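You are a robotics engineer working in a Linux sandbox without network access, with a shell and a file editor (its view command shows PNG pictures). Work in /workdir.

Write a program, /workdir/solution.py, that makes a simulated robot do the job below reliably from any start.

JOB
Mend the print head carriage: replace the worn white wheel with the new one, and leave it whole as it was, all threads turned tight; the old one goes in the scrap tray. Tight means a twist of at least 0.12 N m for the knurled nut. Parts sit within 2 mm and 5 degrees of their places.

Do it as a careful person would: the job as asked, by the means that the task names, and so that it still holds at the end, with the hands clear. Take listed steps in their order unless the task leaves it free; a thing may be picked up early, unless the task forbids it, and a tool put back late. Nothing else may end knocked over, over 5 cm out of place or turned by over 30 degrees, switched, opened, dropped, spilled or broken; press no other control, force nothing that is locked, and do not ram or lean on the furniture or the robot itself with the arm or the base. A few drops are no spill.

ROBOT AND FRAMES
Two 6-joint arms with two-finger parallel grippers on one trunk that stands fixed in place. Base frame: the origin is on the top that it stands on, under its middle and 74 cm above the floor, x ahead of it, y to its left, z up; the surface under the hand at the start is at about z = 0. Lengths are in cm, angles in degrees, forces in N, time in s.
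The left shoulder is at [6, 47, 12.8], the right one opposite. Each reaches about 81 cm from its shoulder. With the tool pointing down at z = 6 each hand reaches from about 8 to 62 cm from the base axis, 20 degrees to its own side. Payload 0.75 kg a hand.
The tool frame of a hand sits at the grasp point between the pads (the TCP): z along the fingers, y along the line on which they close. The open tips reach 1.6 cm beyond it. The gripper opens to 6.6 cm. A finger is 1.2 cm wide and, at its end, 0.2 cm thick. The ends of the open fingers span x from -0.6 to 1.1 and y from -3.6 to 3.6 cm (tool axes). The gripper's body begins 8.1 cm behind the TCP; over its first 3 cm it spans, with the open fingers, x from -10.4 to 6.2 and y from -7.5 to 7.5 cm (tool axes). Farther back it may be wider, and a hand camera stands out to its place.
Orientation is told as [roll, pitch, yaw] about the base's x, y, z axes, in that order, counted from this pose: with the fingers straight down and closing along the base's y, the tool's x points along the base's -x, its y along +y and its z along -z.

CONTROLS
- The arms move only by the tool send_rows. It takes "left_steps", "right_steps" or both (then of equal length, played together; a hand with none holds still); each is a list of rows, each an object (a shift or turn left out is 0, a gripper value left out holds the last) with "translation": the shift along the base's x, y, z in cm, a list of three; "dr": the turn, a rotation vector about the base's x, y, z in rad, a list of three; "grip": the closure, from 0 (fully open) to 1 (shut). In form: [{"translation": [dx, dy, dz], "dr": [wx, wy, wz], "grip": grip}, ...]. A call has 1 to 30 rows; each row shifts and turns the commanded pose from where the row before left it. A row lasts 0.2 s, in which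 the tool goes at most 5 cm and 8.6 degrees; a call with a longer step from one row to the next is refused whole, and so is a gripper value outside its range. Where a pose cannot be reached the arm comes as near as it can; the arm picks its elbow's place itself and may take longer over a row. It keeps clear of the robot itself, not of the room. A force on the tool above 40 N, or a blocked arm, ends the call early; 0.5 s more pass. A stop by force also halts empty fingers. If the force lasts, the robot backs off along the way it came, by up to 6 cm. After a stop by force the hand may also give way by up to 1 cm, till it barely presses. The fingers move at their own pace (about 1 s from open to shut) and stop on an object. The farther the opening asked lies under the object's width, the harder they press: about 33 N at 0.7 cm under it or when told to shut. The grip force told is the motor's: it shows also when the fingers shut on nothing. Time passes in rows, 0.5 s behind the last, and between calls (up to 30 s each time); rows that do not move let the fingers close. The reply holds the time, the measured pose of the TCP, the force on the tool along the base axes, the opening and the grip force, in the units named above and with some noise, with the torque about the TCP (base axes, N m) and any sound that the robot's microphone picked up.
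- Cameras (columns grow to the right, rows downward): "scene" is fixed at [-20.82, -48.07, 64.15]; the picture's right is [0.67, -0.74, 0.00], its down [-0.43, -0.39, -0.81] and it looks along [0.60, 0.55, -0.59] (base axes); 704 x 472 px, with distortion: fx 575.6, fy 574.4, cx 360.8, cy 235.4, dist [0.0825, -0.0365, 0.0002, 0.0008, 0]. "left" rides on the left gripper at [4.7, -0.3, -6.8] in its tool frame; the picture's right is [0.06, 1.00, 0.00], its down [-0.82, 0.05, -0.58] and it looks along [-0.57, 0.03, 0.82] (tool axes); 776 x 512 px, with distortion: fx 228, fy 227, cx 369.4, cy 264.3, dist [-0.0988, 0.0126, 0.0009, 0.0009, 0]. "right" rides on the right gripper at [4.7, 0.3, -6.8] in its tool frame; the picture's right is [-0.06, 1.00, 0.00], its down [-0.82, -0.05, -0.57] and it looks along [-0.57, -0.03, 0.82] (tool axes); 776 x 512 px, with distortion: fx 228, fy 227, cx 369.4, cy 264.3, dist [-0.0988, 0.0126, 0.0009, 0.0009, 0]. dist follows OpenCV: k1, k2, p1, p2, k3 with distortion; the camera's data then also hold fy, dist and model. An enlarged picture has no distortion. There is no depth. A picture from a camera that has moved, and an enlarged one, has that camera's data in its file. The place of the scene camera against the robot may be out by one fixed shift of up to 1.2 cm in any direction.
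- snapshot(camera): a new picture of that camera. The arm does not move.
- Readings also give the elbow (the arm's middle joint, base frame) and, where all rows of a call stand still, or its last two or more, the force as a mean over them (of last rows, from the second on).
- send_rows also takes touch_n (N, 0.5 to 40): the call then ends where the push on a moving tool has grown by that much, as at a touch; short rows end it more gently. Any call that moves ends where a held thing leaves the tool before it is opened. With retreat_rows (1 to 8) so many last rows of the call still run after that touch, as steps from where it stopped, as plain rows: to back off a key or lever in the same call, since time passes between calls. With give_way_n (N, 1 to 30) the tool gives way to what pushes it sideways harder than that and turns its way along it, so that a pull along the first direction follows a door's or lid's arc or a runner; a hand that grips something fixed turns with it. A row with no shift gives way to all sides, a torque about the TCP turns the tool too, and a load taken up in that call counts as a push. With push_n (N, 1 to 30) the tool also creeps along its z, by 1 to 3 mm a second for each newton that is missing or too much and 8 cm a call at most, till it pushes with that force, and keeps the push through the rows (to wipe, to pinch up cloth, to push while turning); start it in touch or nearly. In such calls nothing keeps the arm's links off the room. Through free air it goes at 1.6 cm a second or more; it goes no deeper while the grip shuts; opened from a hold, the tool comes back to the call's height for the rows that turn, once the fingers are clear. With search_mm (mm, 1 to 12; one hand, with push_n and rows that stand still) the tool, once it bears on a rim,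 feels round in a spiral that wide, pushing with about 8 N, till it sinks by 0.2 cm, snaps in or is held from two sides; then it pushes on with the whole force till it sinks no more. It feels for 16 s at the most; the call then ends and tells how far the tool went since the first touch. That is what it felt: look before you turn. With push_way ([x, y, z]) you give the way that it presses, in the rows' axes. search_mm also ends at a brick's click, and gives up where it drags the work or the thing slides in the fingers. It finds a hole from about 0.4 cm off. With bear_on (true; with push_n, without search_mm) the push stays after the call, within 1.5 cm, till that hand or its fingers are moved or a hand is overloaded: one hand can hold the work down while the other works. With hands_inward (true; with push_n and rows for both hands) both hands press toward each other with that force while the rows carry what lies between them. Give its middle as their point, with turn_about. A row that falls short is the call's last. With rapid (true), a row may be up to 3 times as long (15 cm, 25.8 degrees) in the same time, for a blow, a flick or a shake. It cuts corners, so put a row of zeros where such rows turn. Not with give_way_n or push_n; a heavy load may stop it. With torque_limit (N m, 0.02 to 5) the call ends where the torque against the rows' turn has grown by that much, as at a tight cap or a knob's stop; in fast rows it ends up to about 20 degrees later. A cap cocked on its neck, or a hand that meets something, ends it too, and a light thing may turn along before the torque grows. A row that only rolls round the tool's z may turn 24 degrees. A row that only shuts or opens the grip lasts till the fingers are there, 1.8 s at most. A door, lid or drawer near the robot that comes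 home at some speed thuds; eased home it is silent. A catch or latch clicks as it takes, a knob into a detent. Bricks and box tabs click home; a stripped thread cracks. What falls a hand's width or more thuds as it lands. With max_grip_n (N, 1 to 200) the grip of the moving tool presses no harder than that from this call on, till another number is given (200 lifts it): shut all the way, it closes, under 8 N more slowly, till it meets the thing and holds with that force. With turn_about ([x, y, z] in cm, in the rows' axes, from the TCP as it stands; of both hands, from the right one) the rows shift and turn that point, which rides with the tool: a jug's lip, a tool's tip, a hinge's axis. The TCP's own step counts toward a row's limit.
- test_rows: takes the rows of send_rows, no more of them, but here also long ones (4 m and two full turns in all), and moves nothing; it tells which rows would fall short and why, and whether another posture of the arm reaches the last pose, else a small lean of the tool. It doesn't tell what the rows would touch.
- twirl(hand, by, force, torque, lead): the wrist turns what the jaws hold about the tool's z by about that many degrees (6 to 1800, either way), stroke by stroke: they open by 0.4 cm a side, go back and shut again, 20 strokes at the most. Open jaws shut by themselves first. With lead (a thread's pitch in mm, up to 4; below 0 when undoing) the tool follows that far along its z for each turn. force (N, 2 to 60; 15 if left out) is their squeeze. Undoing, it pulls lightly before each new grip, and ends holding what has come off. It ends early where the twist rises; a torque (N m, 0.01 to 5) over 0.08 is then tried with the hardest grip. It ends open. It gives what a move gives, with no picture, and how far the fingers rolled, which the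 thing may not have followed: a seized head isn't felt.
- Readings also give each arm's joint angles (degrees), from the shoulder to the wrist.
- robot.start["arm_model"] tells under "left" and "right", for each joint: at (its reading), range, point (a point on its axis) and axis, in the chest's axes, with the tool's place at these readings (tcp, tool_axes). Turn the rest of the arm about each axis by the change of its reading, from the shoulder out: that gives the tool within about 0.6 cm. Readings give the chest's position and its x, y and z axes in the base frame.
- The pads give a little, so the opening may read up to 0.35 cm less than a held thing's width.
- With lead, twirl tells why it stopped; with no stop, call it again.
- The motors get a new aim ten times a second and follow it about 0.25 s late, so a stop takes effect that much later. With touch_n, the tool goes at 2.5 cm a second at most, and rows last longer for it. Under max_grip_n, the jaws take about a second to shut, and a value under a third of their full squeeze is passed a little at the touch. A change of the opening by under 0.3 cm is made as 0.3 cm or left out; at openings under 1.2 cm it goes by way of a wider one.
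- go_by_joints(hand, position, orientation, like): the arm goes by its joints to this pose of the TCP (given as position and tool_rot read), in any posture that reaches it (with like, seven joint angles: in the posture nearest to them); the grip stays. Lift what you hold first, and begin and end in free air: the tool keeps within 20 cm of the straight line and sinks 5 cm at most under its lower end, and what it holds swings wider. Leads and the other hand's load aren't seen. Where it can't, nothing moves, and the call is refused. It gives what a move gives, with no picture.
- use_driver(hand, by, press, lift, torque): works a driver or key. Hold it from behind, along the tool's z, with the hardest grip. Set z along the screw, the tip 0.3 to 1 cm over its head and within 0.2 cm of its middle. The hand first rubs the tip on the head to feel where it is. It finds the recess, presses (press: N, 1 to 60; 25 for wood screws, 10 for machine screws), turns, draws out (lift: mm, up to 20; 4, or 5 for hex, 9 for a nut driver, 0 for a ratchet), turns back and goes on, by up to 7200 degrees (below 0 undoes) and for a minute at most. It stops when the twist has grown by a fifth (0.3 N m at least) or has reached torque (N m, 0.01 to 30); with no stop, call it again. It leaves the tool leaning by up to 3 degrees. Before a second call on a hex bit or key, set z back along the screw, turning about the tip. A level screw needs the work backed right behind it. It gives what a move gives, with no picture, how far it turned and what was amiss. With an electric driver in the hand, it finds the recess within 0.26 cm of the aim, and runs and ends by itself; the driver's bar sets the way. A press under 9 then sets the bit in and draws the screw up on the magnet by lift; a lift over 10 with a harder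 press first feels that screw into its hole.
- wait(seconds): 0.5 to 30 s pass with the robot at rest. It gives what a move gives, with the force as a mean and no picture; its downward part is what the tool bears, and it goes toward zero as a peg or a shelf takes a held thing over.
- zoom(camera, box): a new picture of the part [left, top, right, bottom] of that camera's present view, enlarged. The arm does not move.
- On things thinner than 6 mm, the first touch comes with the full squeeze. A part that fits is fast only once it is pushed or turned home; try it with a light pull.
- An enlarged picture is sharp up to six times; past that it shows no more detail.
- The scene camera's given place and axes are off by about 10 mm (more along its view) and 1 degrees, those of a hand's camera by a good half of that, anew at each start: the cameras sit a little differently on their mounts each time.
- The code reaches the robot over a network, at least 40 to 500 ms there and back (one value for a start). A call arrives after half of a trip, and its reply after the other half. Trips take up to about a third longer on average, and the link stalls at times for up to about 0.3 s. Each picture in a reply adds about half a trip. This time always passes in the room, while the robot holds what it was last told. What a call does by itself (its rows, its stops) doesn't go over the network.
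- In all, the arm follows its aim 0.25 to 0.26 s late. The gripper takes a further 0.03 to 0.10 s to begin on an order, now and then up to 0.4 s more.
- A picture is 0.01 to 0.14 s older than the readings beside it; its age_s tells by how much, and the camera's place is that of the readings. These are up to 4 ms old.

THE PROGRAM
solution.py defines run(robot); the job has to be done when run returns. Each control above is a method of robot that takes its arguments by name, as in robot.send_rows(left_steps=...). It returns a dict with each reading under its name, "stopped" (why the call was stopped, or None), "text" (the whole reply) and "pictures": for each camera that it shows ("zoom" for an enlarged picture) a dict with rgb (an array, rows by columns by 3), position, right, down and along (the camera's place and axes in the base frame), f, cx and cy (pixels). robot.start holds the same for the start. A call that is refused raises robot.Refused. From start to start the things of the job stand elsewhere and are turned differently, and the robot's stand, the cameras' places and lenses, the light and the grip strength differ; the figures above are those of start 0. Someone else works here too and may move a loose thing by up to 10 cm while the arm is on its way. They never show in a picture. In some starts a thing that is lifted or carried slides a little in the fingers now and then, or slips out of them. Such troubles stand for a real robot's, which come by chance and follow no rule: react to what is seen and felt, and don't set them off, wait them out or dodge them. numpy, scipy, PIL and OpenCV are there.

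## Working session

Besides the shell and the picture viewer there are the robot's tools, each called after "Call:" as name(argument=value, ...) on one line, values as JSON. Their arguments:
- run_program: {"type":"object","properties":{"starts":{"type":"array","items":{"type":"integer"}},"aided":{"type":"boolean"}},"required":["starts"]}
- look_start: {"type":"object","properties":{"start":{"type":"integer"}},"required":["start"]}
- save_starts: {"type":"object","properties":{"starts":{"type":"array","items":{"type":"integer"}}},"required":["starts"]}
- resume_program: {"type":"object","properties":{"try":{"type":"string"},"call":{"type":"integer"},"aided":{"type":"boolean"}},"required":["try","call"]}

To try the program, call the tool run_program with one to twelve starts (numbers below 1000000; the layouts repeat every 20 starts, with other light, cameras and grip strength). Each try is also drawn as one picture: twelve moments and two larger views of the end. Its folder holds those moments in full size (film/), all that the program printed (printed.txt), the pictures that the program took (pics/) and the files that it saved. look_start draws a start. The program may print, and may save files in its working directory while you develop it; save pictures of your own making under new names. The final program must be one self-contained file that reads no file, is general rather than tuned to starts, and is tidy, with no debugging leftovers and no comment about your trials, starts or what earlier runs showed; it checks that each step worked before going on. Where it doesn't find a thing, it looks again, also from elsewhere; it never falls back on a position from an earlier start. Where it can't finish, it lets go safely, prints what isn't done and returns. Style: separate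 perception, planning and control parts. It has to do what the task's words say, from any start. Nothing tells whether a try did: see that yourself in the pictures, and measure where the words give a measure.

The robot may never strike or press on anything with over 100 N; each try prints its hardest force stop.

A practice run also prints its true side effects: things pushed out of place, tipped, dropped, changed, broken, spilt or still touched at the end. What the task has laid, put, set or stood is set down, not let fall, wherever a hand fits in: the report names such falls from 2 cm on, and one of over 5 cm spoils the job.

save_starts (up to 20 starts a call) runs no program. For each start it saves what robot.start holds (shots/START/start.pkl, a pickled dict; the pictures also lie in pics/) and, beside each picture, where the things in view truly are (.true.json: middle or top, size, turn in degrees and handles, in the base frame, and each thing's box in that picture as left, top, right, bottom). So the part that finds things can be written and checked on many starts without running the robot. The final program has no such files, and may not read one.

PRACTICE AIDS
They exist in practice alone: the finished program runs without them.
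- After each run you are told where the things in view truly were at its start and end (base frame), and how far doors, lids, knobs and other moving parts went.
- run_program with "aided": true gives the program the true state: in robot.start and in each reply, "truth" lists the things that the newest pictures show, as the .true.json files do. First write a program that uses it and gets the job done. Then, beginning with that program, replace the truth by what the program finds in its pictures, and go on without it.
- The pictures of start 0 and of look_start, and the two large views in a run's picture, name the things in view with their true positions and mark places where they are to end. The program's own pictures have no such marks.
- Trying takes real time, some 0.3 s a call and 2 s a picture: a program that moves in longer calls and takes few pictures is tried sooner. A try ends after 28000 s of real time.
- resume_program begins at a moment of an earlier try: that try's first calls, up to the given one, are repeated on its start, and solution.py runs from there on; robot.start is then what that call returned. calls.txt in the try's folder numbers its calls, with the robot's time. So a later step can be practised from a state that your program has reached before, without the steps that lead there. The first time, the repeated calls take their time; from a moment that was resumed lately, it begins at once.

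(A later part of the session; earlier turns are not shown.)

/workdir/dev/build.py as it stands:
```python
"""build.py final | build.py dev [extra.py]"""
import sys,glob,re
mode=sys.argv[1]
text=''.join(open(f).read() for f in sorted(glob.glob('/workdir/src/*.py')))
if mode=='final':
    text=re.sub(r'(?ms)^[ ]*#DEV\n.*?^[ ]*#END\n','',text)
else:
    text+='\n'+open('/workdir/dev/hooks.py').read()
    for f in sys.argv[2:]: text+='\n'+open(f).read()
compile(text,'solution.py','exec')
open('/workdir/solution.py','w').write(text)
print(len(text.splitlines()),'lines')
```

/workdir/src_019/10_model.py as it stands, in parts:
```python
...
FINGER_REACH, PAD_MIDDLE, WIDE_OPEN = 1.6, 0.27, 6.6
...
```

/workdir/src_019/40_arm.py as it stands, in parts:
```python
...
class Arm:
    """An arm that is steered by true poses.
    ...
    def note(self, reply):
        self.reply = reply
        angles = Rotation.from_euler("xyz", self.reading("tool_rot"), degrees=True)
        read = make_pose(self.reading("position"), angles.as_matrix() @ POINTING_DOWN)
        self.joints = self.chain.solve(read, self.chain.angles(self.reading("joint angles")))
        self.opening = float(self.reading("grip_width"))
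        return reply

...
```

Call:
run_program(starts=[100,101,102,103,104,105,106,107,108,110,111,113])

```text
start 100: the program ran to its end; ended at 1096 s after 775 calls; force stops 0; side effects: none; picture: runs/021_start100/film.png
truly, at the start (base frame, cm): wheel middle [22.4, -24.5, 0.5], turned 137.0 degrees; wheel middle [27.0, -7.4, 6.0], turned -90.0 degrees; wheel middle [27.0, -12.6, 6.0], turned -90.0 degrees; wheel brace middle [24.0, -10.0, 7.4], turned -90.0 degrees; knurled nut middle [21.0, -10.0, 9.1], turned -90.0 degrees; knurled nut middle [27.0, -7.4, 9.1], turned -90.0 degrees; knurled nut middle [27.0, -12.6, 9.1], turned -90.0 degrees; worn white wheel middle [21.0, -10.0, 6.0], turned -90.0 degrees; scrap top [37.1, -7.6, 0.4], turned 36.0 degrees; belt pulley middle [36.5, -47.5, 0.7], turned -90.0 degrees; motor pinion middle [29.0, -47.0, 0.7], turned -90.0 degrees; ball bearing middle [38.0, -55.5, 0.5], turned -90.0 degrees; output gear middle [30.0, -55.0, 2.0], turned -90.0 degrees; double gear middle [21.0, -46.0, 1.2], turned -90.0 degrees; double gear middle [21.0, -55.0, 1.2], turned -90.0 degrees; motor shaft middle [22.5, -66.4, 6.9], turned to -0.0 degrees (shut 0.0, open 360.0)
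truly, at the end (base frame, cm): wheel middle [21.0, -10.0, 6.0], turned -135.0 degrees; wheel middle [27.0, -7.4, 6.0], turned -90.0 degrees; wheel middle [26.9, -12.6, 6.0], turned -91.0 degrees; wheel brace middle [23.9, -10.0, 7.4], turned -90.0 degrees; knurled nut middle [21.0, -10.0, 9.1], turned 85.0 degrees; knurled nut middle [27.0, -7.4, 9.1], turned -1.0 degrees; knurled nut middle [27.0, -12.6, 9.1], turned 75.0 degrees; worn white wheel middle [37.2, -7.4, 0.9], turned -173.0 degrees; scrap top [37.1, -7.6, 0.4], turned 36.0 degrees; double gear middle [21.0, -46.0, 1.2], turned -90.0 degrees; double gear middle [21.0, -55.0, 1.2], turned -90.0 degrees; belt pulley middle [36.5, -47.5, 0.7], turned -90.0 degrees; output gear middle [30.0, -55.0, 2.0], turned -90.0 degrees; spare print head middle [24.0, -10.0, 5.3], turned -90.0 degrees; motor shaft middle [22.5, -66.4, 6.9], turned to -0.0 degrees (shut 0.0, open 360.0); gearbox frame middle [22.5, -72.0, 6.1], turned -90.0 degrees
truly, parts that move: motor shaft turns from 0 (shut) to 360 (open) degrees: -0 at the start, -0 to -0 on the way, -0 at the end
The wheel is replaced and the nuts are tight.

start 101: the program ran to its end; ended at 1145 s after 819 calls; force stops 0; side effects: none; picture: runs/021_start101/film.png
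truly, at the start (base frame, cm): wheel middle [12.6, -15.8, 0.5], turned 82.0 degrees; wheel middle [27.0, 2.6, 6.0], turned -90.0 degrees; wheel middle [27.0, -2.6, 6.0], turned -90.0 degrees; wheel brace middle [24.0, 0.0, 7.4], turned -90.0 degrees; knurled nut middle [21.0, 0.0, 9.1], turned -90.0 degrees; knurled nut middle [27.0, 2.6, 9.1], turned -90.0 degrees; knurled nut middle [27.0, -2.6, 9.1], turned -90.0 degrees; worn white wheel middle [21.0, 0.0, 6.0], turned -90.0 degrees; scrap top [31.0, 11.8, 0.4], turned 10.0 degrees; scrap tray middle [31.0, 11.8, 1.1], turned 10.0 degrees; spare print head middle [24.0, 0.0, 5.3], turned -90.0 degrees; carriage leaflet middle [53.0, -9.3, 13.3], turned -89.0 degrees; motor pinion middle [29.0, -37.0, 0.7], turned -90.0 degrees; belt pulley middle [36.5, -37.5, 0.7], turned -90.0 degrees; double gear middle [21.0, -36.0, 1.2], turned -90.0 degrees; output gear middle [30.0, -45.0, 2.0], turned -90.0 degrees
truly, at the end (base frame, cm): wheel middle [21.0, 0.1, 6.0], turned 49.0 degrees; wheel middle [27.0, 2.6, 6.0], turned -91.0 degrees; wheel middle [26.9, -2.6, 6.0], turned -91.0 degrees; wheel brace middle [24.0, 0.0, 7.4], turned -91.0 degrees; knurled nut middle [21.0, 0.0, 9.1], turned -90.0 degrees; knurled nut middle [27.0, 2.6, 9.1], turned 87.0 degrees; knurled nut middle [27.0, -2.6, 9.1], turned 73.0 degrees; worn white wheel middle [30.7, 11.7, 0.9], turned -18.0 degrees; scrap top [30.7, 11.8, 0.4], turned 10.0 degrees; double gear middle [21.0, -36.0, 1.2], turned -90.0 degrees; double gear middle [21.0, -45.0, 1.2], turned -90.0 degrees; motor pinion middle [29.0, -37.0, 0.7], turned -90.0 degrees; motor shaft middle [22.5, -56.4, 6.9], turned to -0.0 degrees (shut 0.0, open 360.0); output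 gear middle [30.0, -45.0, 2.0], turned -90.0 degrees; belt pulley middle [36.5, -37.5, 0.7], turned -90.0 degrees; ball bearing middle [38.0, -45.5, 0.5], turned -90.0 degrees
truly, parts that move: motor shaft turns from 0 (shut) to 360 (open) degrees: -0 at the start, -0 to -0 on the way, -0 at the end
The wheel is replaced and the nuts are tight.

start 102: the program ran to its end; ended at 1271 s after 813 calls; force stops 0; side effects: none; picture: runs/021_start102/film.png
truly, at the start (base frame, cm): wheel middle [14.8, -10.3, 0.5], turned 76.0 degrees; wheel middle [32.0, -2.4, 6.0], turned -90.0 degrees; wheel middle [32.0, -7.6, 6.0], turned -90.0 degrees; wheel brace middle [29.0, -5.0, 7.4], turned -90.0 degrees; knurled nut middle [26.0, -5.0, 9.1], turned -90.0 degrees; knurled nut middle [32.0, -2.4, 9.1], turned -90.0 degrees; knurled nut middle [32.0, -7.6, 9.1], turned -90.0 degrees; worn white wheel middle [26.0, -5.0, 6.0], turned -90.0 degrees; scrap top [30.0, 12.0, 0.4], turned -90.0 degrees; scrap tray middle [30.0, 12.0, 1.1], turned -90.0 degrees; spare print head middle [29.0, -5.0, 5.3], turned -90.0 degrees; carriage leaflet middle [55.2, -11.6, 13.3], turned -106.0 degrees; double gear middle [26.0, -41.0, 1.2], turned -90.0 degrees; motor pinion middle [34.0, -42.0, 0.7], turned -90.0 degrees; belt pulley middle [41.5, -42.5, 0.7], turned -90.0 degrees; output gear middle [35.0, -50.0, 2.0], turned -90.0 degrees
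truly, at the end (base frame, cm): wheel middle [26.0, -5.0, 6.0], turned -14.0 degrees; wheel middle [32.0, -2.4, 6.0], turned -90.0 degrees; wheel middle [32.0, -7.6, 6.0], turned -90.0 degrees; wheel brace middle [29.0, -5.0, 7.4], turned -91.0 degrees; knurled nut middle [26.0, -5.0, 9.1], turned 73.0 degrees; knurled nut middle [32.0, -2.4, 9.1], turned 73.0 degrees; knurled nut middle [32.0, -7.6, 9.1], turned 73.0 degrees; worn white wheel middle [30.7, 13.1, 0.9], turned -40.0 degrees; scrap top [30.1, 12.2, 0.4], turned -90.0 degrees; double gear middle [26.0, -41.0, 1.2], turned -90.0 degrees; double gear middle [26.0, -50.0, 1.2], turned -90.0 degrees; motor pinion middle [34.0, -42.0, 0.7], turned -90.0 degrees; output gear middle [35.0, -50.0, 2.0], turned -90.0 degrees; scrap tray middle [30.1, 12.2, 1.1], turned -90.0 degrees; belt pulley middle [41.5, -42.5, 0.7], turned -90.0 degrees; gearbox frame middle [27.5, -67.0, 6.1], turned -90.0 degrees
truly, parts that move: motor shaft turns from 0 (shut) to 360 (open) degrees: -0 at the start, -0 to -0 on the way, -0 at the end
The wheel is replaced and the nuts are tight.

start 103: the program ran to its end; ended at 1483 s after 878 calls; force stops 0; side effects: none; picture: runs/021_start103/film.png
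truly, at the start (base frame, cm): wheel middle [45.9, 5.0, 0.5], turned -32.0 degrees; wheel middle [32.0, 2.6, 6.0], turned -90.0 degrees; wheel middle [32.0, -2.6, 6.0], turned -90.0 degrees; wheel brace middle [29.0, 0.0, 7.4], turned -90.0 degrees; knurled nut middle [26.0, 0.0, 9.1], turned -90.0 degrees; knurled nut middle [32.0, 2.6, 9.1], turned -90.0 degrees; knurled nut middle [32.0, -2.6, 9.1], turned -90.0 degrees; worn white wheel middle [26.0, 0.0, 6.0], turned -90.0 degrees; scrap top [36.7, 11.3, 0.4], turned 177.0 degrees; scrap tray middle [36.7, 11.3, 1.1], turned 177.0 degrees; spare print head middle [29.0, 0.0, 5.3], turned -90.0 degrees; carriage leaflet middle [60.8, -13.3, 13.3], turned -85.0 degrees; motor pinion middle [34.0, -37.0, 0.7], turned -90.0 degrees; double gear middle [26.0, -36.0, 1.2], turned -90.0 degrees; belt pulley middle [41.5, -37.5, 0.7], turned -90.0 degrees; output gear middle [35.0, -45.0, 2.0], turned -90.0 degrees
truly, at the end (base frame, cm): wheel middle [26.0, 0.0, 6.0], turned -18.0 degrees; wheel middle [32.0, 2.6, 6.0], turned -90.0 degrees; wheel middle [32.0, -2.6, 6.0], turned -91.0 degrees; wheel brace middle [29.0, 0.0, 7.4], turned -90.0 degrees; knurled nut middle [26.0, 0.0, 9.1], turned -31.0 degrees; knurled nut middle [32.0, 2.6, 9.1], turned -127.0 degrees; knurled nut middle [32.0, -2.6, 9.1], turned -113.0 degrees; worn white wheel middle [36.9, 11.3, 0.9], turned -33.0 degrees; scrap top [36.7, 11.3, 0.4], turned 177.0 degrees; double gear middle [26.0, -36.0, 1.2], turned -90.0 degrees; double gear middle [26.0, -45.0, 1.2], turned -90.0 degrees; motor shaft middle [27.5, -56.4, 6.9], turned to -0.0 degrees (shut 0.0, open 360.0); motor pinion middle [34.0, -37.0, 0.7], turned -90.0 degrees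; output gear middle [35.0, -45.0, 2.0], turned -90.0 degrees; belt pulley middle [41.5, -37.5, 0.7], turned -90.0 degrees; gearbox frame middle [27.5, -62.0, 6.1], turned -90.0 degrees
truly, parts that move: motor shaft turns from 0 (shut) to 360 (open) degrees: -0 at the start, -0 to -0 on the way, -0 at the end
The wheel is replaced and the nuts are tight.

start 104: the program ran to its end; ended at 1034 s after 803 calls; force stops 0; side effects: none; picture: runs/021_start104/film.png
truly, at the start (base frame, cm): wheel middle [15.4, 23.3, 0.5], turned 14.0 degrees; wheel middle [27.0, 12.6, 6.0], turned -90.0 degrees; wheel middle [27.0, 7.4, 6.0], turned -90.0 degrees; wheel brace middle [24.0, 10.0, 7.4], turned -90.0 degrees; knurled nut middle [21.0, 10.0, 9.1], turned -90.0 degrees; knurled nut middle [27.0, 12.6, 9.1], turned -90.0 degrees; knurled nut middle [27.0, 7.4, 9.1], turned -90.0 degrees; worn white wheel middle [21.0, 10.0, 6.0], turned -90.0 degrees; scrap top [25.0, 27.0, 0.4], turned -90.0 degrees; gearbox bridge middle [36.0, -52.0, 0.5], turned -90.0 degrees; gearbox leaflet middle [56.9, -52.0, 13.3], turned -90.0 degrees; ball bearing middle [38.0, -35.5, 0.5], turned -90.0 degrees; gearbox frame middle [22.5, -52.0, 6.1], turned -90.0 degrees; output gear middle [30.0, -35.0, 2.0], turned -90.0 degrees; belt pulley middle [36.5, -27.5, 0.7], turned -90.0 degrees; motor pinion middle [29.0, -27.0, 0.7], turned -90.0 degrees
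truly, at the end (base frame, cm): wheel middle [21.0, 10.0, 6.0], turned 14.0 degrees; wheel middle [27.0, 12.6, 6.0], turned -91.0 degrees; wheel middle [27.0, 7.4, 6.0], turned -91.0 degrees; wheel brace middle [24.0, 10.0, 7.4], turned -91.0 degrees; knurled nut middle [21.0, 10.0, 9.1], turned -75.0 degrees; knurled nut middle [27.0, 12.6, 9.1], turned 44.0 degrees; knurled nut middle [27.0, 7.4, 9.1], turned 73.0 degrees; worn white wheel middle [24.9, 27.1, 0.9], turned -63.0 degrees; scrap top [25.0, 27.0, 0.4], turned -90.0 degrees; motor shaft middle [22.5, -46.4, 6.9], turned to -0.0 degrees (shut 0.0, open 360.0); double gear middle [21.0, -35.0, 1.2], turned -90.0 degrees; double gear middle [21.0, -26.0, 1.2], turned -90.0 degrees; scrap tray middle [25.0, 27.0, 1.1], turned -90.0 degrees; gearbox frame middle [22.5, -52.0, 6.1], turned -90.0 degrees; output gear middle [30.0, -35.0, 2.0], turned -90.0 degrees; motor pinion middle [29.0, -27.0, 0.7], turned -90.0 degrees
truly, parts that move: motor shaft turns from 0 (shut) to 360 (open) degrees: -0 at the start, -0 to -0 on the way, -0 at the end
The wheel is replaced and the nuts are tight.

start 105: the program ran to its end; ended at 1172 s after 780 calls; force stops 0; side effects: none; picture: runs/021_start105/film.png
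truly, at the start (base frame, cm): wheel middle [32.5, -9.0, 0.5], turned -155.0 degrees; wheel middle [27.0, 2.6, 6.0], turned -90.0 degrees; wheel middle [27.0, -2.6, 6.0], turned -90.0 degrees; wheel brace middle [24.0, 0.0, 7.4], turned -90.0 degrees; knurled nut middle [21.0, 0.0, 9.1], turned -90.0 degrees; knurled nut middle [27.0, 2.6, 9.1], turned -90.0 degrees; knurled nut middle [27.0, -2.6, 9.1], turned -90.0 degrees; worn white wheel middle [21.0, 0.0, 6.0], turned -90.0 degrees; scrap top [25.4, 12.3, 0.4], turned 172.0 degrees; spare print head middle [24.0, 0.0, 5.3], turned -90.0 degrees; scrap tray middle [25.4, 12.3, 1.1], turned 172.0 degrees; carriage leaflet middle [52.0, 4.7, 13.3], turned -81.0 degrees; motor pinion middle [29.0, -37.0, 0.7], turned -90.0 degrees; belt pulley middle [36.5, -37.5, 0.7], turned -90.0 degrees; double gear middle [21.0, -36.0, 1.2], turned -90.0 degrees; output gear middle [30.0, -45.0, 2.0], turned -90.0 degrees
truly, at the end (base frame, cm): wheel middle [21.0, 0.0, 6.0], turned 144.0 degrees; wheel middle [27.0, 2.6, 6.0], turned -90.0 degrees; wheel middle [26.9, -2.6, 6.0], turned -91.0 degrees; wheel brace middle [24.0, 0.0, 7.4], turned -91.0 degrees; knurled nut middle [21.0, 0.0, 9.1], turned -91.0 degrees; knurled nut middle [27.0, 2.6, 9.1], turned 92.0 degrees; knurled nut middle [27.0, -2.6, 9.1], turned 28.0 degrees; worn white wheel middle [25.6, 12.2, 0.9], turned 8.0 degrees; scrap top [25.4, 12.3, 0.4], turned 172.0 degrees; double gear middle [21.0, -36.0, 1.2], turned -90.0 degrees; double gear middle [21.0, -45.0, 1.2], turned -90.0 degrees; motor pinion middle [29.0, -37.0, 0.7], turned -90.0 degrees; motor shaft middle [22.5, -56.4, 6.9], turned to -0.0 degrees (shut 0.0, open 360.0); output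 gear middle [30.0, -45.0, 2.0], turned -90.0 degrees; belt pulley middle [36.5, -37.5, 0.7], turned -90.0 degrees; gearbox frame middle [22.5, -62.0, 6.1], turned -90.0 degrees
truly, parts that move: motor shaft turns from 0 (shut) to 360 (open) degrees: -0 at the start, -0 to -0 on the way, -0 at the end
The wheel is replaced and the nuts are tight.

start 106: the program ran to its end; ended at 1068 s after 842 calls; force stops 0; side effects: none; picture: runs/021_start106/film.png
truly, at the start (base frame, cm): wheel middle [15.2, 14.8, 0.5], turned -152.0 degrees; wheel middle [27.0, 7.6, 6.0], turned -90.0 degrees; wheel middle [27.0, 2.4, 6.0], turned -90.0 degrees; wheel brace middle [24.0, 5.0, 7.4], turned -90.0 degrees; knurled nut middle [21.0, 5.0, 9.1], turned -90.0 degrees; knurled nut middle [27.0, 7.6, 9.1], turned -90.0 degrees; knurled nut middle [27.0, 2.4, 9.1], turned -90.0 degrees; worn white wheel middle [21.0, 5.0, 6.0], turned -90.0 degrees; scrap top [25.0, 22.0, 0.4], turned -90.0 degrees; spare print head middle [24.0, 5.0, 5.3], turned -90.0 degrees; carriage leaflet middle [47.2, 1.1, 13.3], turned -102.0 degrees; scrap tray middle [25.0, 22.0, 1.1], turned -90.0 degrees; motor pinion middle [29.0, -32.0, 0.7], turned -90.0 degrees; double gear middle [21.0, -31.0, 1.2], turned -90.0 degrees; belt pulley middle [36.5, -32.5, 0.7], turned -90.0 degrees; output gear middle [30.0, -40.0, 2.0], turned -90.0 degrees
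truly, at the end (base frame, cm): wheel middle [21.0, 5.0, 6.0], turned -137.0 degrees; wheel middle [27.0, 7.5, 6.0], turned -90.0 degrees; wheel middle [26.9, 2.4, 6.0], turned -90.0 degrees; wheel brace middle [24.0, 5.0, 7.4], turned -90.0 degrees; knurled nut middle [21.0, 5.0, 9.1], turned 42.0 degrees; knurled nut middle [27.0, 7.6, 9.1], turned -2.0 degrees; knurled nut middle [27.0, 2.4, 9.1], turned 120.0 degrees; worn white wheel middle [25.0, 21.9, 0.9], turned -76.0 degrees; scrap top [25.0, 22.0, 0.4], turned -90.0 degrees; motor shaft middle [22.5, -51.4, 6.9], turned to -0.0 degrees (shut 0.0, open 360.0); double gear middle [21.0, -31.0, 1.2], turned -90.0 degrees; double gear middle [21.0, -40.0, 1.2], turned -90.0 degrees; motor pinion middle [29.0, -32.0, 0.7], turned -90.0 degrees; output gear middle [30.0, -40.0, 2.0], turned -90.0 degrees; scrap tray middle [25.0, 22.0, 1.1], turned -90.0 degrees; gearbox frame middle [22.5, -57.0, 6.1], turned -90.0 degrees
truly, parts that move: motor shaft turns from 0 (shut) to 360 (open) degrees: -0 at the start, -0 to -0 on the way, -0 at the end
Trouble (pick up nut 1): nut 1 is not where it was
The wheel is replaced and the nuts are tight.

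start 107: the program ran to its end; ended at 1156 s after 886 calls; force stops 0; side effects: none; picture: runs/021_start107/film.png
truly, at the start (base frame, cm): wheel middle [41.2, 7.5, 0.5], turned 79.0 degrees; wheel middle [32.0, 2.6, 6.0], turned -90.0 degrees; wheel middle [32.0, -2.6, 6.0], turned -90.0 degrees; wheel brace middle [29.0, 0.0, 7.4], turned -90.0 degrees; knurled nut middle [26.0, 0.0, 9.1], turned -90.0 degrees; knurled nut middle [32.0, 2.6, 9.1], turned -90.0 degrees; knurled nut middle [32.0, -2.6, 9.1], turned -90.0 degrees; worn white wheel middle [26.0, 0.0, 6.0], turned -90.0 degrees; scrap top [30.0, 17.0, 0.4], turned -90.0 degrees; scrap tray middle [30.0, 17.0, 1.1], turned -90.0 degrees; spare print head middle [29.0, 0.0, 5.3], turned -90.0 degrees; carriage leaflet middle [58.8, 10.6, 13.3], turned -98.0 degrees; double gear middle [26.0, -36.0, 1.2], turned -90.0 degrees; motor pinion middle [34.0, -37.0, 0.7], turned -90.0 degrees; belt pulley middle [41.5, -37.5, 0.7], turned -90.0 degrees; output gear middle [35.0, -45.0, 2.0], turned -90.0 degrees
truly, at the end (base frame, cm): wheel middle [26.0, 0.0, 6.0], turned -28.0 degrees; wheel middle [32.0, 2.6, 6.0], turned -91.0 degrees; wheel middle [32.0, -2.6, 6.0], turned -91.0 degrees; wheel brace middle [29.0, 0.0, 7.4], turned -91.0 degrees; knurled nut middle [26.0, 0.0, 9.1], turned -65.0 degrees; knurled nut middle [32.0, 2.6, 9.1], turned -137.0 degrees; knurled nut middle [32.0, -2.6, 9.1], turned -108.0 degrees; worn white wheel middle [30.0, 17.1, 0.9], turned -74.0 degrees; scrap top [29.9, 17.3, 0.4], turned -90.0 degrees; double gear middle [26.0, -36.0, 1.2], turned -90.0 degrees; double gear middle [26.0, -45.0, 1.2], turned -90.0 degrees; motor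 shaft middle [27.5, -56.4, 6.9], turned to -0.0 degrees (shut 0.0, open 360.0); motor pinion middle [34.0, -37.0, 0.7], turned -90.0 degrees; output gear middle [35.0, -45.0, 2.0], turned -90.0 degrees; scrap tray middle [29.9, 17.3, 1.1], turned -90.0 degrees; belt pulley middle [41.5, -37.5, 0.7], turned -90.0 degrees
truly, parts that move: motor shaft turns from 0 (shut) to 360 (open) degrees: -0 at the start, -0 to -0 on the way, -0 at the end
Trouble (pick up nut 1): nut 1 has moved
The wheel is replaced and the nuts are tight.

start 108: the program ran to its end; ended at 1204 s after 837 calls; force stops 0; side effects: none; picture: runs/021_start108/film.png
truly, at the start (base frame, cm): wheel middle [38.2, 8.5, 0.5], turned 159.0 degrees; wheel middle [27.0, 2.6, 6.0], turned -90.0 degrees; wheel middle [27.0, -2.6, 6.0], turned -90.0 degrees; wheel brace middle [24.0, 0.0, 7.4], turned -90.0 degrees; knurled nut middle [21.0, 0.0, 9.1], turned -90.0 degrees; knurled nut middle [27.0, 2.6, 9.1], turned -90.0 degrees; knurled nut middle [27.0, -2.6, 9.1], turned -90.0 degrees; worn white wheel middle [21.0, 0.0, 6.0], turned -90.0 degrees; scrap top [25.0, 17.0, 0.4], turned -90.0 degrees; carriage leaflet middle [51.4, -6.1, 13.3], turned -90.0 degrees; spare print head middle [24.0, 0.0, 5.3], turned -90.0 degrees; scrap tray middle [25.0, 17.0, 1.1], turned -90.0 degrees; motor pinion middle [29.0, -37.0, 0.7], turned -90.0 degrees; belt pulley middle [36.5, -37.5, 0.7], turned -90.0 degrees; double gear middle [21.0, -36.0, 1.2], turned -90.0 degrees; output gear middle [30.0, -45.0, 2.0], turned -90.0 degrees
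truly, at the end (base frame, cm): wheel middle [21.0, 0.1, 6.0], turned 162.0 degrees; wheel middle [27.0, 2.6, 6.0], turned -90.0 degrees; wheel middle [27.0, -2.6, 6.0], turned -91.0 degrees; wheel brace middle [24.0, 0.0, 7.4], turned -91.0 degrees; knurled nut middle [21.0, 0.0, 9.1], turned -164.0 degrees; knurled nut middle [27.0, 2.6, 9.1], turned 117.0 degrees; knurled nut middle [27.0, -2.6, 9.1], turned -90.0 degrees; worn white wheel middle [25.0, 17.3, 0.9], turned -76.0 degrees; scrap top [25.0, 17.0, 0.4], turned -90.0 degrees; double gear middle [21.0, -36.0, 1.2], turned -90.0 degrees; double gear middle [21.0, -45.0, 1.2], turned -90.0 degrees; motor shaft middle [22.5, -56.4, 6.9], turned to -0.0 degrees (shut 0.0, open 360.0); motor pinion middle [29.0, -37.0, 0.7], turned -90.0 degrees; output gear middle [30.0, -45.0, 2.0], turned -90.0 degrees; scrap tray middle [25.0, 17.0, 1.1], turned -90.0 degrees; belt pulley middle [36.5, -37.5, 0.7], turned -90.0 degrees
truly, parts that move: motor shaft turns from 0 (shut) to 360 (open) degrees: -0 at the start, -0 to -0 on the way, -0 at the end
The wheel is replaced and the nuts are tight.

start 110: the program ran to its end; ended at 1092 s after 820 calls; force stops 0; side effects: none; picture: runs/021_start110/film.png
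truly, at the start (base frame, cm): wheel middle [31.0, -21.4, 0.5], turned -74.0 degrees; wheel middle [32.0, -2.4, 6.0], turned -90.0 degrees; wheel middle [32.0, -7.6, 6.0], turned -90.0 degrees; wheel brace middle [29.0, -5.0, 7.4], turned -90.0 degrees; knurled nut middle [26.0, -5.0, 9.1], turned -90.0 degrees; knurled nut middle [32.0, -2.4, 9.1], turned -90.0 degrees; knurled nut middle [32.0, -7.6, 9.1], turned -90.0 degrees; worn white wheel middle [26.0, -5.0, 6.0], turned -90.0 degrees; scrap top [30.0, 12.0, 0.4], turned -90.0 degrees; scrap tray middle [30.0, 12.0, 1.1], turned -90.0 degrees; spare print head middle [29.0, -5.0, 5.3], turned -90.0 degrees; carriage leaflet middle [54.0, -7.5, 13.3], turned -109.0 degrees; double gear middle [26.0, -41.0, 1.2], turned -90.0 degrees; motor pinion middle [34.0, -42.0, 0.7], turned -90.0 degrees; belt pulley middle [41.5, -42.5, 0.7], turned -90.0 degrees; output gear middle [35.0, -50.0, 2.0], turned -90.0 degrees
truly, at the end (base frame, cm): wheel middle [26.0, -5.0, 6.0], turned 104.0 degrees; wheel middle [32.0, -2.4, 6.0], turned -91.0 degrees; wheel middle [32.0, -7.6, 6.0], turned -92.0 degrees; wheel brace middle [29.0, -5.0, 7.4], turned -91.0 degrees; knurled nut middle [26.0, -5.0, 9.1], turned 74.0 degrees; knurled nut middle [32.0, -2.4, 9.1], turned 59.0 degrees; knurled nut middle [32.0, -7.6, 9.1], turned 61.0 degrees; worn white wheel middle [30.2, 13.5, 0.9], turned 94.0 degrees; scrap top [30.0, 11.9, 0.4], turned -90.0 degrees; double gear middle [26.0, -41.0, 1.2], turned -90.0 degrees; double gear middle [26.0, -50.0, 1.2], turned -90.0 degrees; motor pinion middle [34.0, -42.0, 0.7], turned -90.0 degrees; motor shaft middle [27.5, -61.4, 6.9], turned to -0.0 degrees (shut 0.0, open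 360.0); output gear middle [35.0, -50.0, 2.0], turned -90.0 degrees; belt pulley middle [41.5, -42.5, 0.7], turned -90.0 degrees; scrap tray middle [30.0, 11.9, 1.1], turned -90.0 degrees
truly, parts that move: motor shaft turns from 0 (shut) to 360 (open) degrees: -0 at the start, -0 to -0 on the way, -0 at the end
The wheel is replaced and the nuts are tight.

start 111: the program ran to its end; ended at 1258 s after 849 calls; force stops 0; side effects: none; picture: runs/021_start111/film.png
truly, at the start (base frame, cm): wheel middle [24.2, -19.0, 0.5], turned -90.0 degrees; wheel middle [32.0, 2.6, 6.0], turned -90.0 degrees; wheel middle [32.0, -2.6, 6.0], turned -90.0 degrees; wheel brace middle [29.0, 0.0, 7.4], turned -90.0 degrees; knurled nut middle [26.0, 0.0, 9.1], turned -90.0 degrees; knurled nut middle [32.0, 2.6, 9.1], turned -90.0 degrees; knurled nut middle [32.0, -2.6, 9.1], turned -90.0 degrees; worn white wheel middle [26.0, 0.0, 6.0], turned -90.0 degrees; scrap top [40.4, 2.4, 0.4], turned -75.0 degrees; spare print head middle [29.0, 0.0, 5.3], turned -90.0 degrees; scrap tray middle [40.4, 2.4, 1.1], turned -75.0 degrees; carriage leaflet middle [60.6, 10.6, 13.3], turned -89.0 degrees; double gear middle [26.0, -36.0, 1.2], turned -90.0 degrees; motor pinion middle [34.0, -37.0, 0.7], turned -90.0 degrees; belt pulley middle [41.5, -37.5, 0.7], turned -90.0 degrees; output gear middle [35.0, -45.0, 2.0], turned -90.0 degrees
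truly, at the end (base frame, cm): wheel middle [26.0, 0.1, 6.0], turned -91.0 degrees; wheel middle [31.9, 2.6, 6.0], turned -90.0 degrees; wheel middle [31.9, -2.6, 6.0], turned -91.0 degrees; wheel brace middle [29.0, 0.0, 7.4], turned -90.0 degrees; knurled nut middle [26.0, 0.0, 9.1], turned 117.0 degrees; knurled nut middle [32.0, 2.7, 9.1], turned 150.0 degrees; knurled nut middle [32.0, -2.5, 9.1], turned 73.0 degrees; worn white wheel middle [40.4, 2.3, 0.9], turned 2.0 degrees; scrap top [40.4, 2.4, 0.4], turned -75.0 degrees; double gear middle [26.0, -36.0, 1.2], turned -90.0 degrees; double gear middle [26.0, -45.0, 1.2], turned -90.0 degrees; motor shaft middle [27.5, -56.4, 6.9], turned to -0.0 degrees (shut 0.0, open 360.0); motor pinion middle [34.0, -37.0, 0.7], turned -90.0 degrees; output gear middle [35.0, -45.0, 2.0], turned -90.0 degrees; belt pulley middle [41.5, -37.5, 0.7], turned -90.0 degrees; gearbox frame middle [27.5, -62.0, 6.1], turned -90.0 degrees
truly, parts that move: motor shaft turns from 0 (shut) to 360 (open) degrees: -0 at the start, -0 to -0 on the way, -0 at the end
The wheel is replaced and the nuts are tight.

start 113: the program ran to its end; ended at 1284 s after 824 calls; force stops 0; side effects: none; picture: runs/021_start113/film.png
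truly, at the start (base frame, cm): wheel middle [14.2, -10.4, 0.5], turned 144.0 degrees; wheel middle [32.0, -2.4, 6.0], turned -90.0 degrees; wheel middle [32.0, -7.6, 6.0], turned -90.0 degrees; wheel brace middle [29.0, -5.0, 7.4], turned -90.0 degrees; knurled nut middle [26.0, -5.0, 9.1], turned -90.0 degrees; knurled nut middle [32.0, -2.4, 9.1], turned -90.0 degrees; knurled nut middle [32.0, -7.6, 9.1], turned -90.0 degrees; worn white wheel middle [26.0, -5.0, 6.0], turned -90.0 degrees; scrap top [30.0, 12.0, 0.4], turned -90.0 degrees; scrap tray middle [30.0, 12.0, 1.1], turned -90.0 degrees; spare print head middle [29.0, -5.0, 5.3], turned -90.0 degrees; carriage leaflet middle [55.6, 4.1, 13.3], turned -77.0 degrees; double gear middle [26.0, -41.0, 1.2], turned -90.0 degrees; motor pinion middle [34.0, -42.0, 0.7], turned -90.0 degrees; belt pulley middle [41.5, -42.5, 0.7], turned -90.0 degrees; output gear middle [35.0, -50.0, 2.0], turned -90.0 degrees
truly, at the end (base frame, cm): wheel middle [26.0, -4.9, 6.0], turned 52.0 degrees; wheel middle [32.0, -2.4, 6.0], turned -90.0 degrees; wheel middle [32.0, -7.6, 6.0], turned -88.0 degrees; wheel brace middle [29.0, -5.0, 7.4], turned -90.0 degrees; knurled nut middle [26.0, -5.0, 9.1], turned 74.0 degrees; knurled nut middle [32.0, -2.4, 9.1], turned 92.0 degrees; knurled nut middle [32.0, -7.6, 9.1], turned -1.0 degrees; worn white wheel middle [30.9, 12.7, 0.9], turned -47.0 degrees; scrap top [30.5, 12.0, 0.4], turned -90.0 degrees; double gear middle [26.0, -41.0, 1.2], turned -90.0 degrees; double gear middle [26.0, -50.0, 1.2], turned -90.0 degrees; motor pinion middle [34.0, -42.0, 0.7], turned -90.0 degrees; motor shaft middle [27.5, -61.4, 6.9], turned to -0.0 degrees (shut 0.0, open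 360.0); output gear middle [35.0, -50.0, 2.0], turned -90.0 degrees; scrap tray middle [30.5, 12.0, 1.1], turned -90.0 degrees; belt pulley middle [41.5, -42.5, 0.7], turned -90.0 degrees
truly, parts that move: motor shaft turns from 0 (shut) to 360 (open) degrees: -0 at the start, -0 to -0 on the way, -0 at the end
The wheel is replaced and the nuts are tight.
```

```bash
cd /workdir && cp solution.py final_021.py && rm -rf src_021 && cp -r src src_021 && cat dev/res.py dev/x2.py dev/again.py dev/steps.py; python3 dev/steps.py runs/020_start74
```

```text
"""res.py run_folder call [stop-prefix] [extra.py]: build a solution that resumes there"""
import sys,os
d,k=sys.argv[1],int(sys.argv[2]); stop=sys.argv[3] if len(sys.argv)>3 and sys.argv[3]!='-' else None
open('/workdir/dev/_res.py','w').write("STATE='%s'; STOP=%r\n"%(open(d+'/state%04d.txt'%k).read(),stop))
os.system('python3 /workdir/dev/build.py dev /workdir/dev/_res.py '+' '.join(sys.argv[4:]))
def _run(robot):
    bench,w=adopt(None,None)
    nut=bench.nuts[0]; arm=w.use(w.best_arm(w.stud_need(nut)))
    w.reach_for(nut,150)
    arm.open_to(nut.gape+0.8)
    sgn=-1
    for h in (0.75,0.6,0.45,0.35,0.25,0.15,0.05,-0.05):
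        w.gauge(nut)
        goal = tool_pose(carry(w.upright(nut), (0, 0, h + FINGER_REACH)), tool_yaw(arm.pose)) @ make_pose((-0.14, 0, 0))
        for _ in range(4):
            arm.settle(goal,0.08,8,tip=(0,0,1.0))
            if abs(arm.pose[2,3]-goal[2,3])<0.05: break
            arm.nudge(goal,arm.ELBOW)
        w.gauge(nut)
        p0=arm.pose; tips=carry(inverse(w.upright(nut))@arm.pose,[(x,y,1.6) for x in(-0.17,.83) for y in(-2,2)])[:,2]
        arm.roll_to(sgn*160); sgn=-sgn
        note('ROLL',h,'tips',tips,'moved',deg(gap_between(p0,arm.pose))[:3],truth_near(arm.reply,bench.pose_of(nut)))
        if length(gap_between(p0,arm.pose)[:3])>0.4: break
    w.rise()
"""Offline: job state and picture at a zoom/snapshot call of a run."""
import json,sys,os,pickle,glob,zlib
from PIL import Image
for f in sorted(glob.glob('/workdir/src/*.py')): exec(compile(open(f).read(),f,'exec'))
exec(open('/workdir/dev/hooks.py').read())
def note(*a,view=None):
    if not QUIET[0]: print(' '.join('%.2f'%x if isinstance(x,(float,np.floating)) else str(x) for x in a))
    if view is not None: LASTVIEW[0]=view
LASTVIEW=[None]; QUIET=[False]
class Fake:
    def __init__(s,pic): s.pic=pic; s.start={}; s.n=0; s.t=0
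    def zoom(s,**k): return {'pictures':{'zoom':s.pic}}
    def snapshot(s,camera): return {'pictures':{camera:s.pic}}
_C={}
def run_data(d):
    if d not in _C:
        calls=pickle.load(open(d+'/log.pkl','rb'))[1]; states=pickle.loads(zlib.decompress(open(d+'/states.z','rb').read()))
        z=[c[0] for c in calls if c[1]=='zoom']; zp=sorted(glob.glob(d+'/pics/*_zoom.png'),key=lambda f:int(os.path.basename(f).split('_')[0]))
        files=dict(zip(z,zp[len(zp)-len(z):]))
        for side in('left','right'):
            z=[c[0] for c in calls if c[1]=='snapshot' and c[2]['camera']==side]; zp=sorted(glob.glob(d+'/pics/*_%s.png'%side),key=lambda f:int(os.path.basename(f).split('_')[0]))
            files.update(zip(z,zp[len(zp)-len(z):]))
        _C[d]=({c[0]:c for c in calls},states,files)
    return _C[d]
def at(d,n):
    calls,states,files=run_data(d); f=files[n][:-4]
    p=json.load(open(f+'.json')); p['rgb']=np.array(Image.open(f+'.png').convert('RGB'))
    robot=ROBOT[0]=Fake(p); job=thaw(copy.deepcopy(states[n]),robot)
    side=calls[n][2]['camera']; arm=[a for a in job.arms if a.side==side][0]
    return job,arm,View(p,arm.gains)
def looks(d,word):
    return [int(l.split()[0]) for l in open(d+'/notes.txt') if word in l and l[0].isdigit()]
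import sys,re
# one line per step: calls used, and the troubles
for d in sys.argv[1:]:
    L=[l for l in open(d+'/notes.txt') if ' === ' in l or 'TROUBLE' in l or ' stop ' in l or 'Traceback' in l]
    print(d.split('/')[-1],' | '.join(re.sub(r'^(\d+) \d+s (=== )?',r'\1 ',l.strip()).replace('the ','').replace('take off','off').replace('set aside','aside') for l in L))
020_start74 26 find new wheel | 29 off nut 1 | 103 aside nut 1 | 113 off nut 2 | 183 aside nut 2 | 193 off nut 3 | 269 aside nut 3 | 280 off brace | 306 aside brace | 316 pick out match of new wheel | 319 off worn wheel | 357 scrap worn wheel | 369 pick up new wheel | 382 put on new wheel | 401 seat new wheel | 403 pick up brace | 420 put on brace | 434 seat brace | 436 pick up nut 1 | 449 put on nut 1 | 460 tighten nut 1 | 538 pick up nut 2 | 551 put on nut 2 | 569 tighten nut 2 | 665 pick up nut 3 | 678 put on nut 3 | 709 tighten nut 3 | 806 end
```

```bash
cd /workdir && cat > dev/x3.py <<'EOF'
# emulate slips: the fingers open a little for a moment in the middle of a carry
import random
DROPPED=set(); _play=Arm.play; RND=random.Random()
def play(self,rows):
    part=JOB[0].bench.held
    if not DROPPED and not hasattr(RND,'ok'): RND.seed(int(ROBOT[0].start['right_position'][0]*100)); RND.ok=1
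    if part is not None and part.name not in DROPPED and len(rows)>=8 and part.name in WHICH and RND.random()<0.7:
        DROPPED.add(part.name); rows=[dict(r) for r in rows]; k=RND.randrange(0,len(rows)-5)
        rows[k]['grip']=1-(part.kind.width+0.4)/WIDE_OPEN; rows[k+4]['grip']=1.0
        r=_play(self,rows); note('DROP',part.name,k,len(rows),self.opening,self.reply.get('sound','')); return r
    return _play(self,rows)
Arm.play=play
WHICH=('the worn wheel','the new wheel','the brace','nut 1','nut 2','nut 3')
_checkpoint=checkpoint
def checkpoint(what):
    _checkpoint(what)
    t=None
    for c in ROBOT[0].calls[::-1]:
        if c[3].get('truth'): t=c[3]['truth']; break
    if t and what.startswith(('pick up','find')):
        t=t if isinstance(t,list) else sum(t.values(),[])
        note('   truth',' '.join('%s%s t%s'%(x['name'][-5:],x['centre'],x['tilt']) for x in t if x['name'] in('wheel','worn white wheel','knurled nut','wheel brace')))
EOF
python3 dev/build.py dev dev/x3.py
```

```text
1958 lines
```

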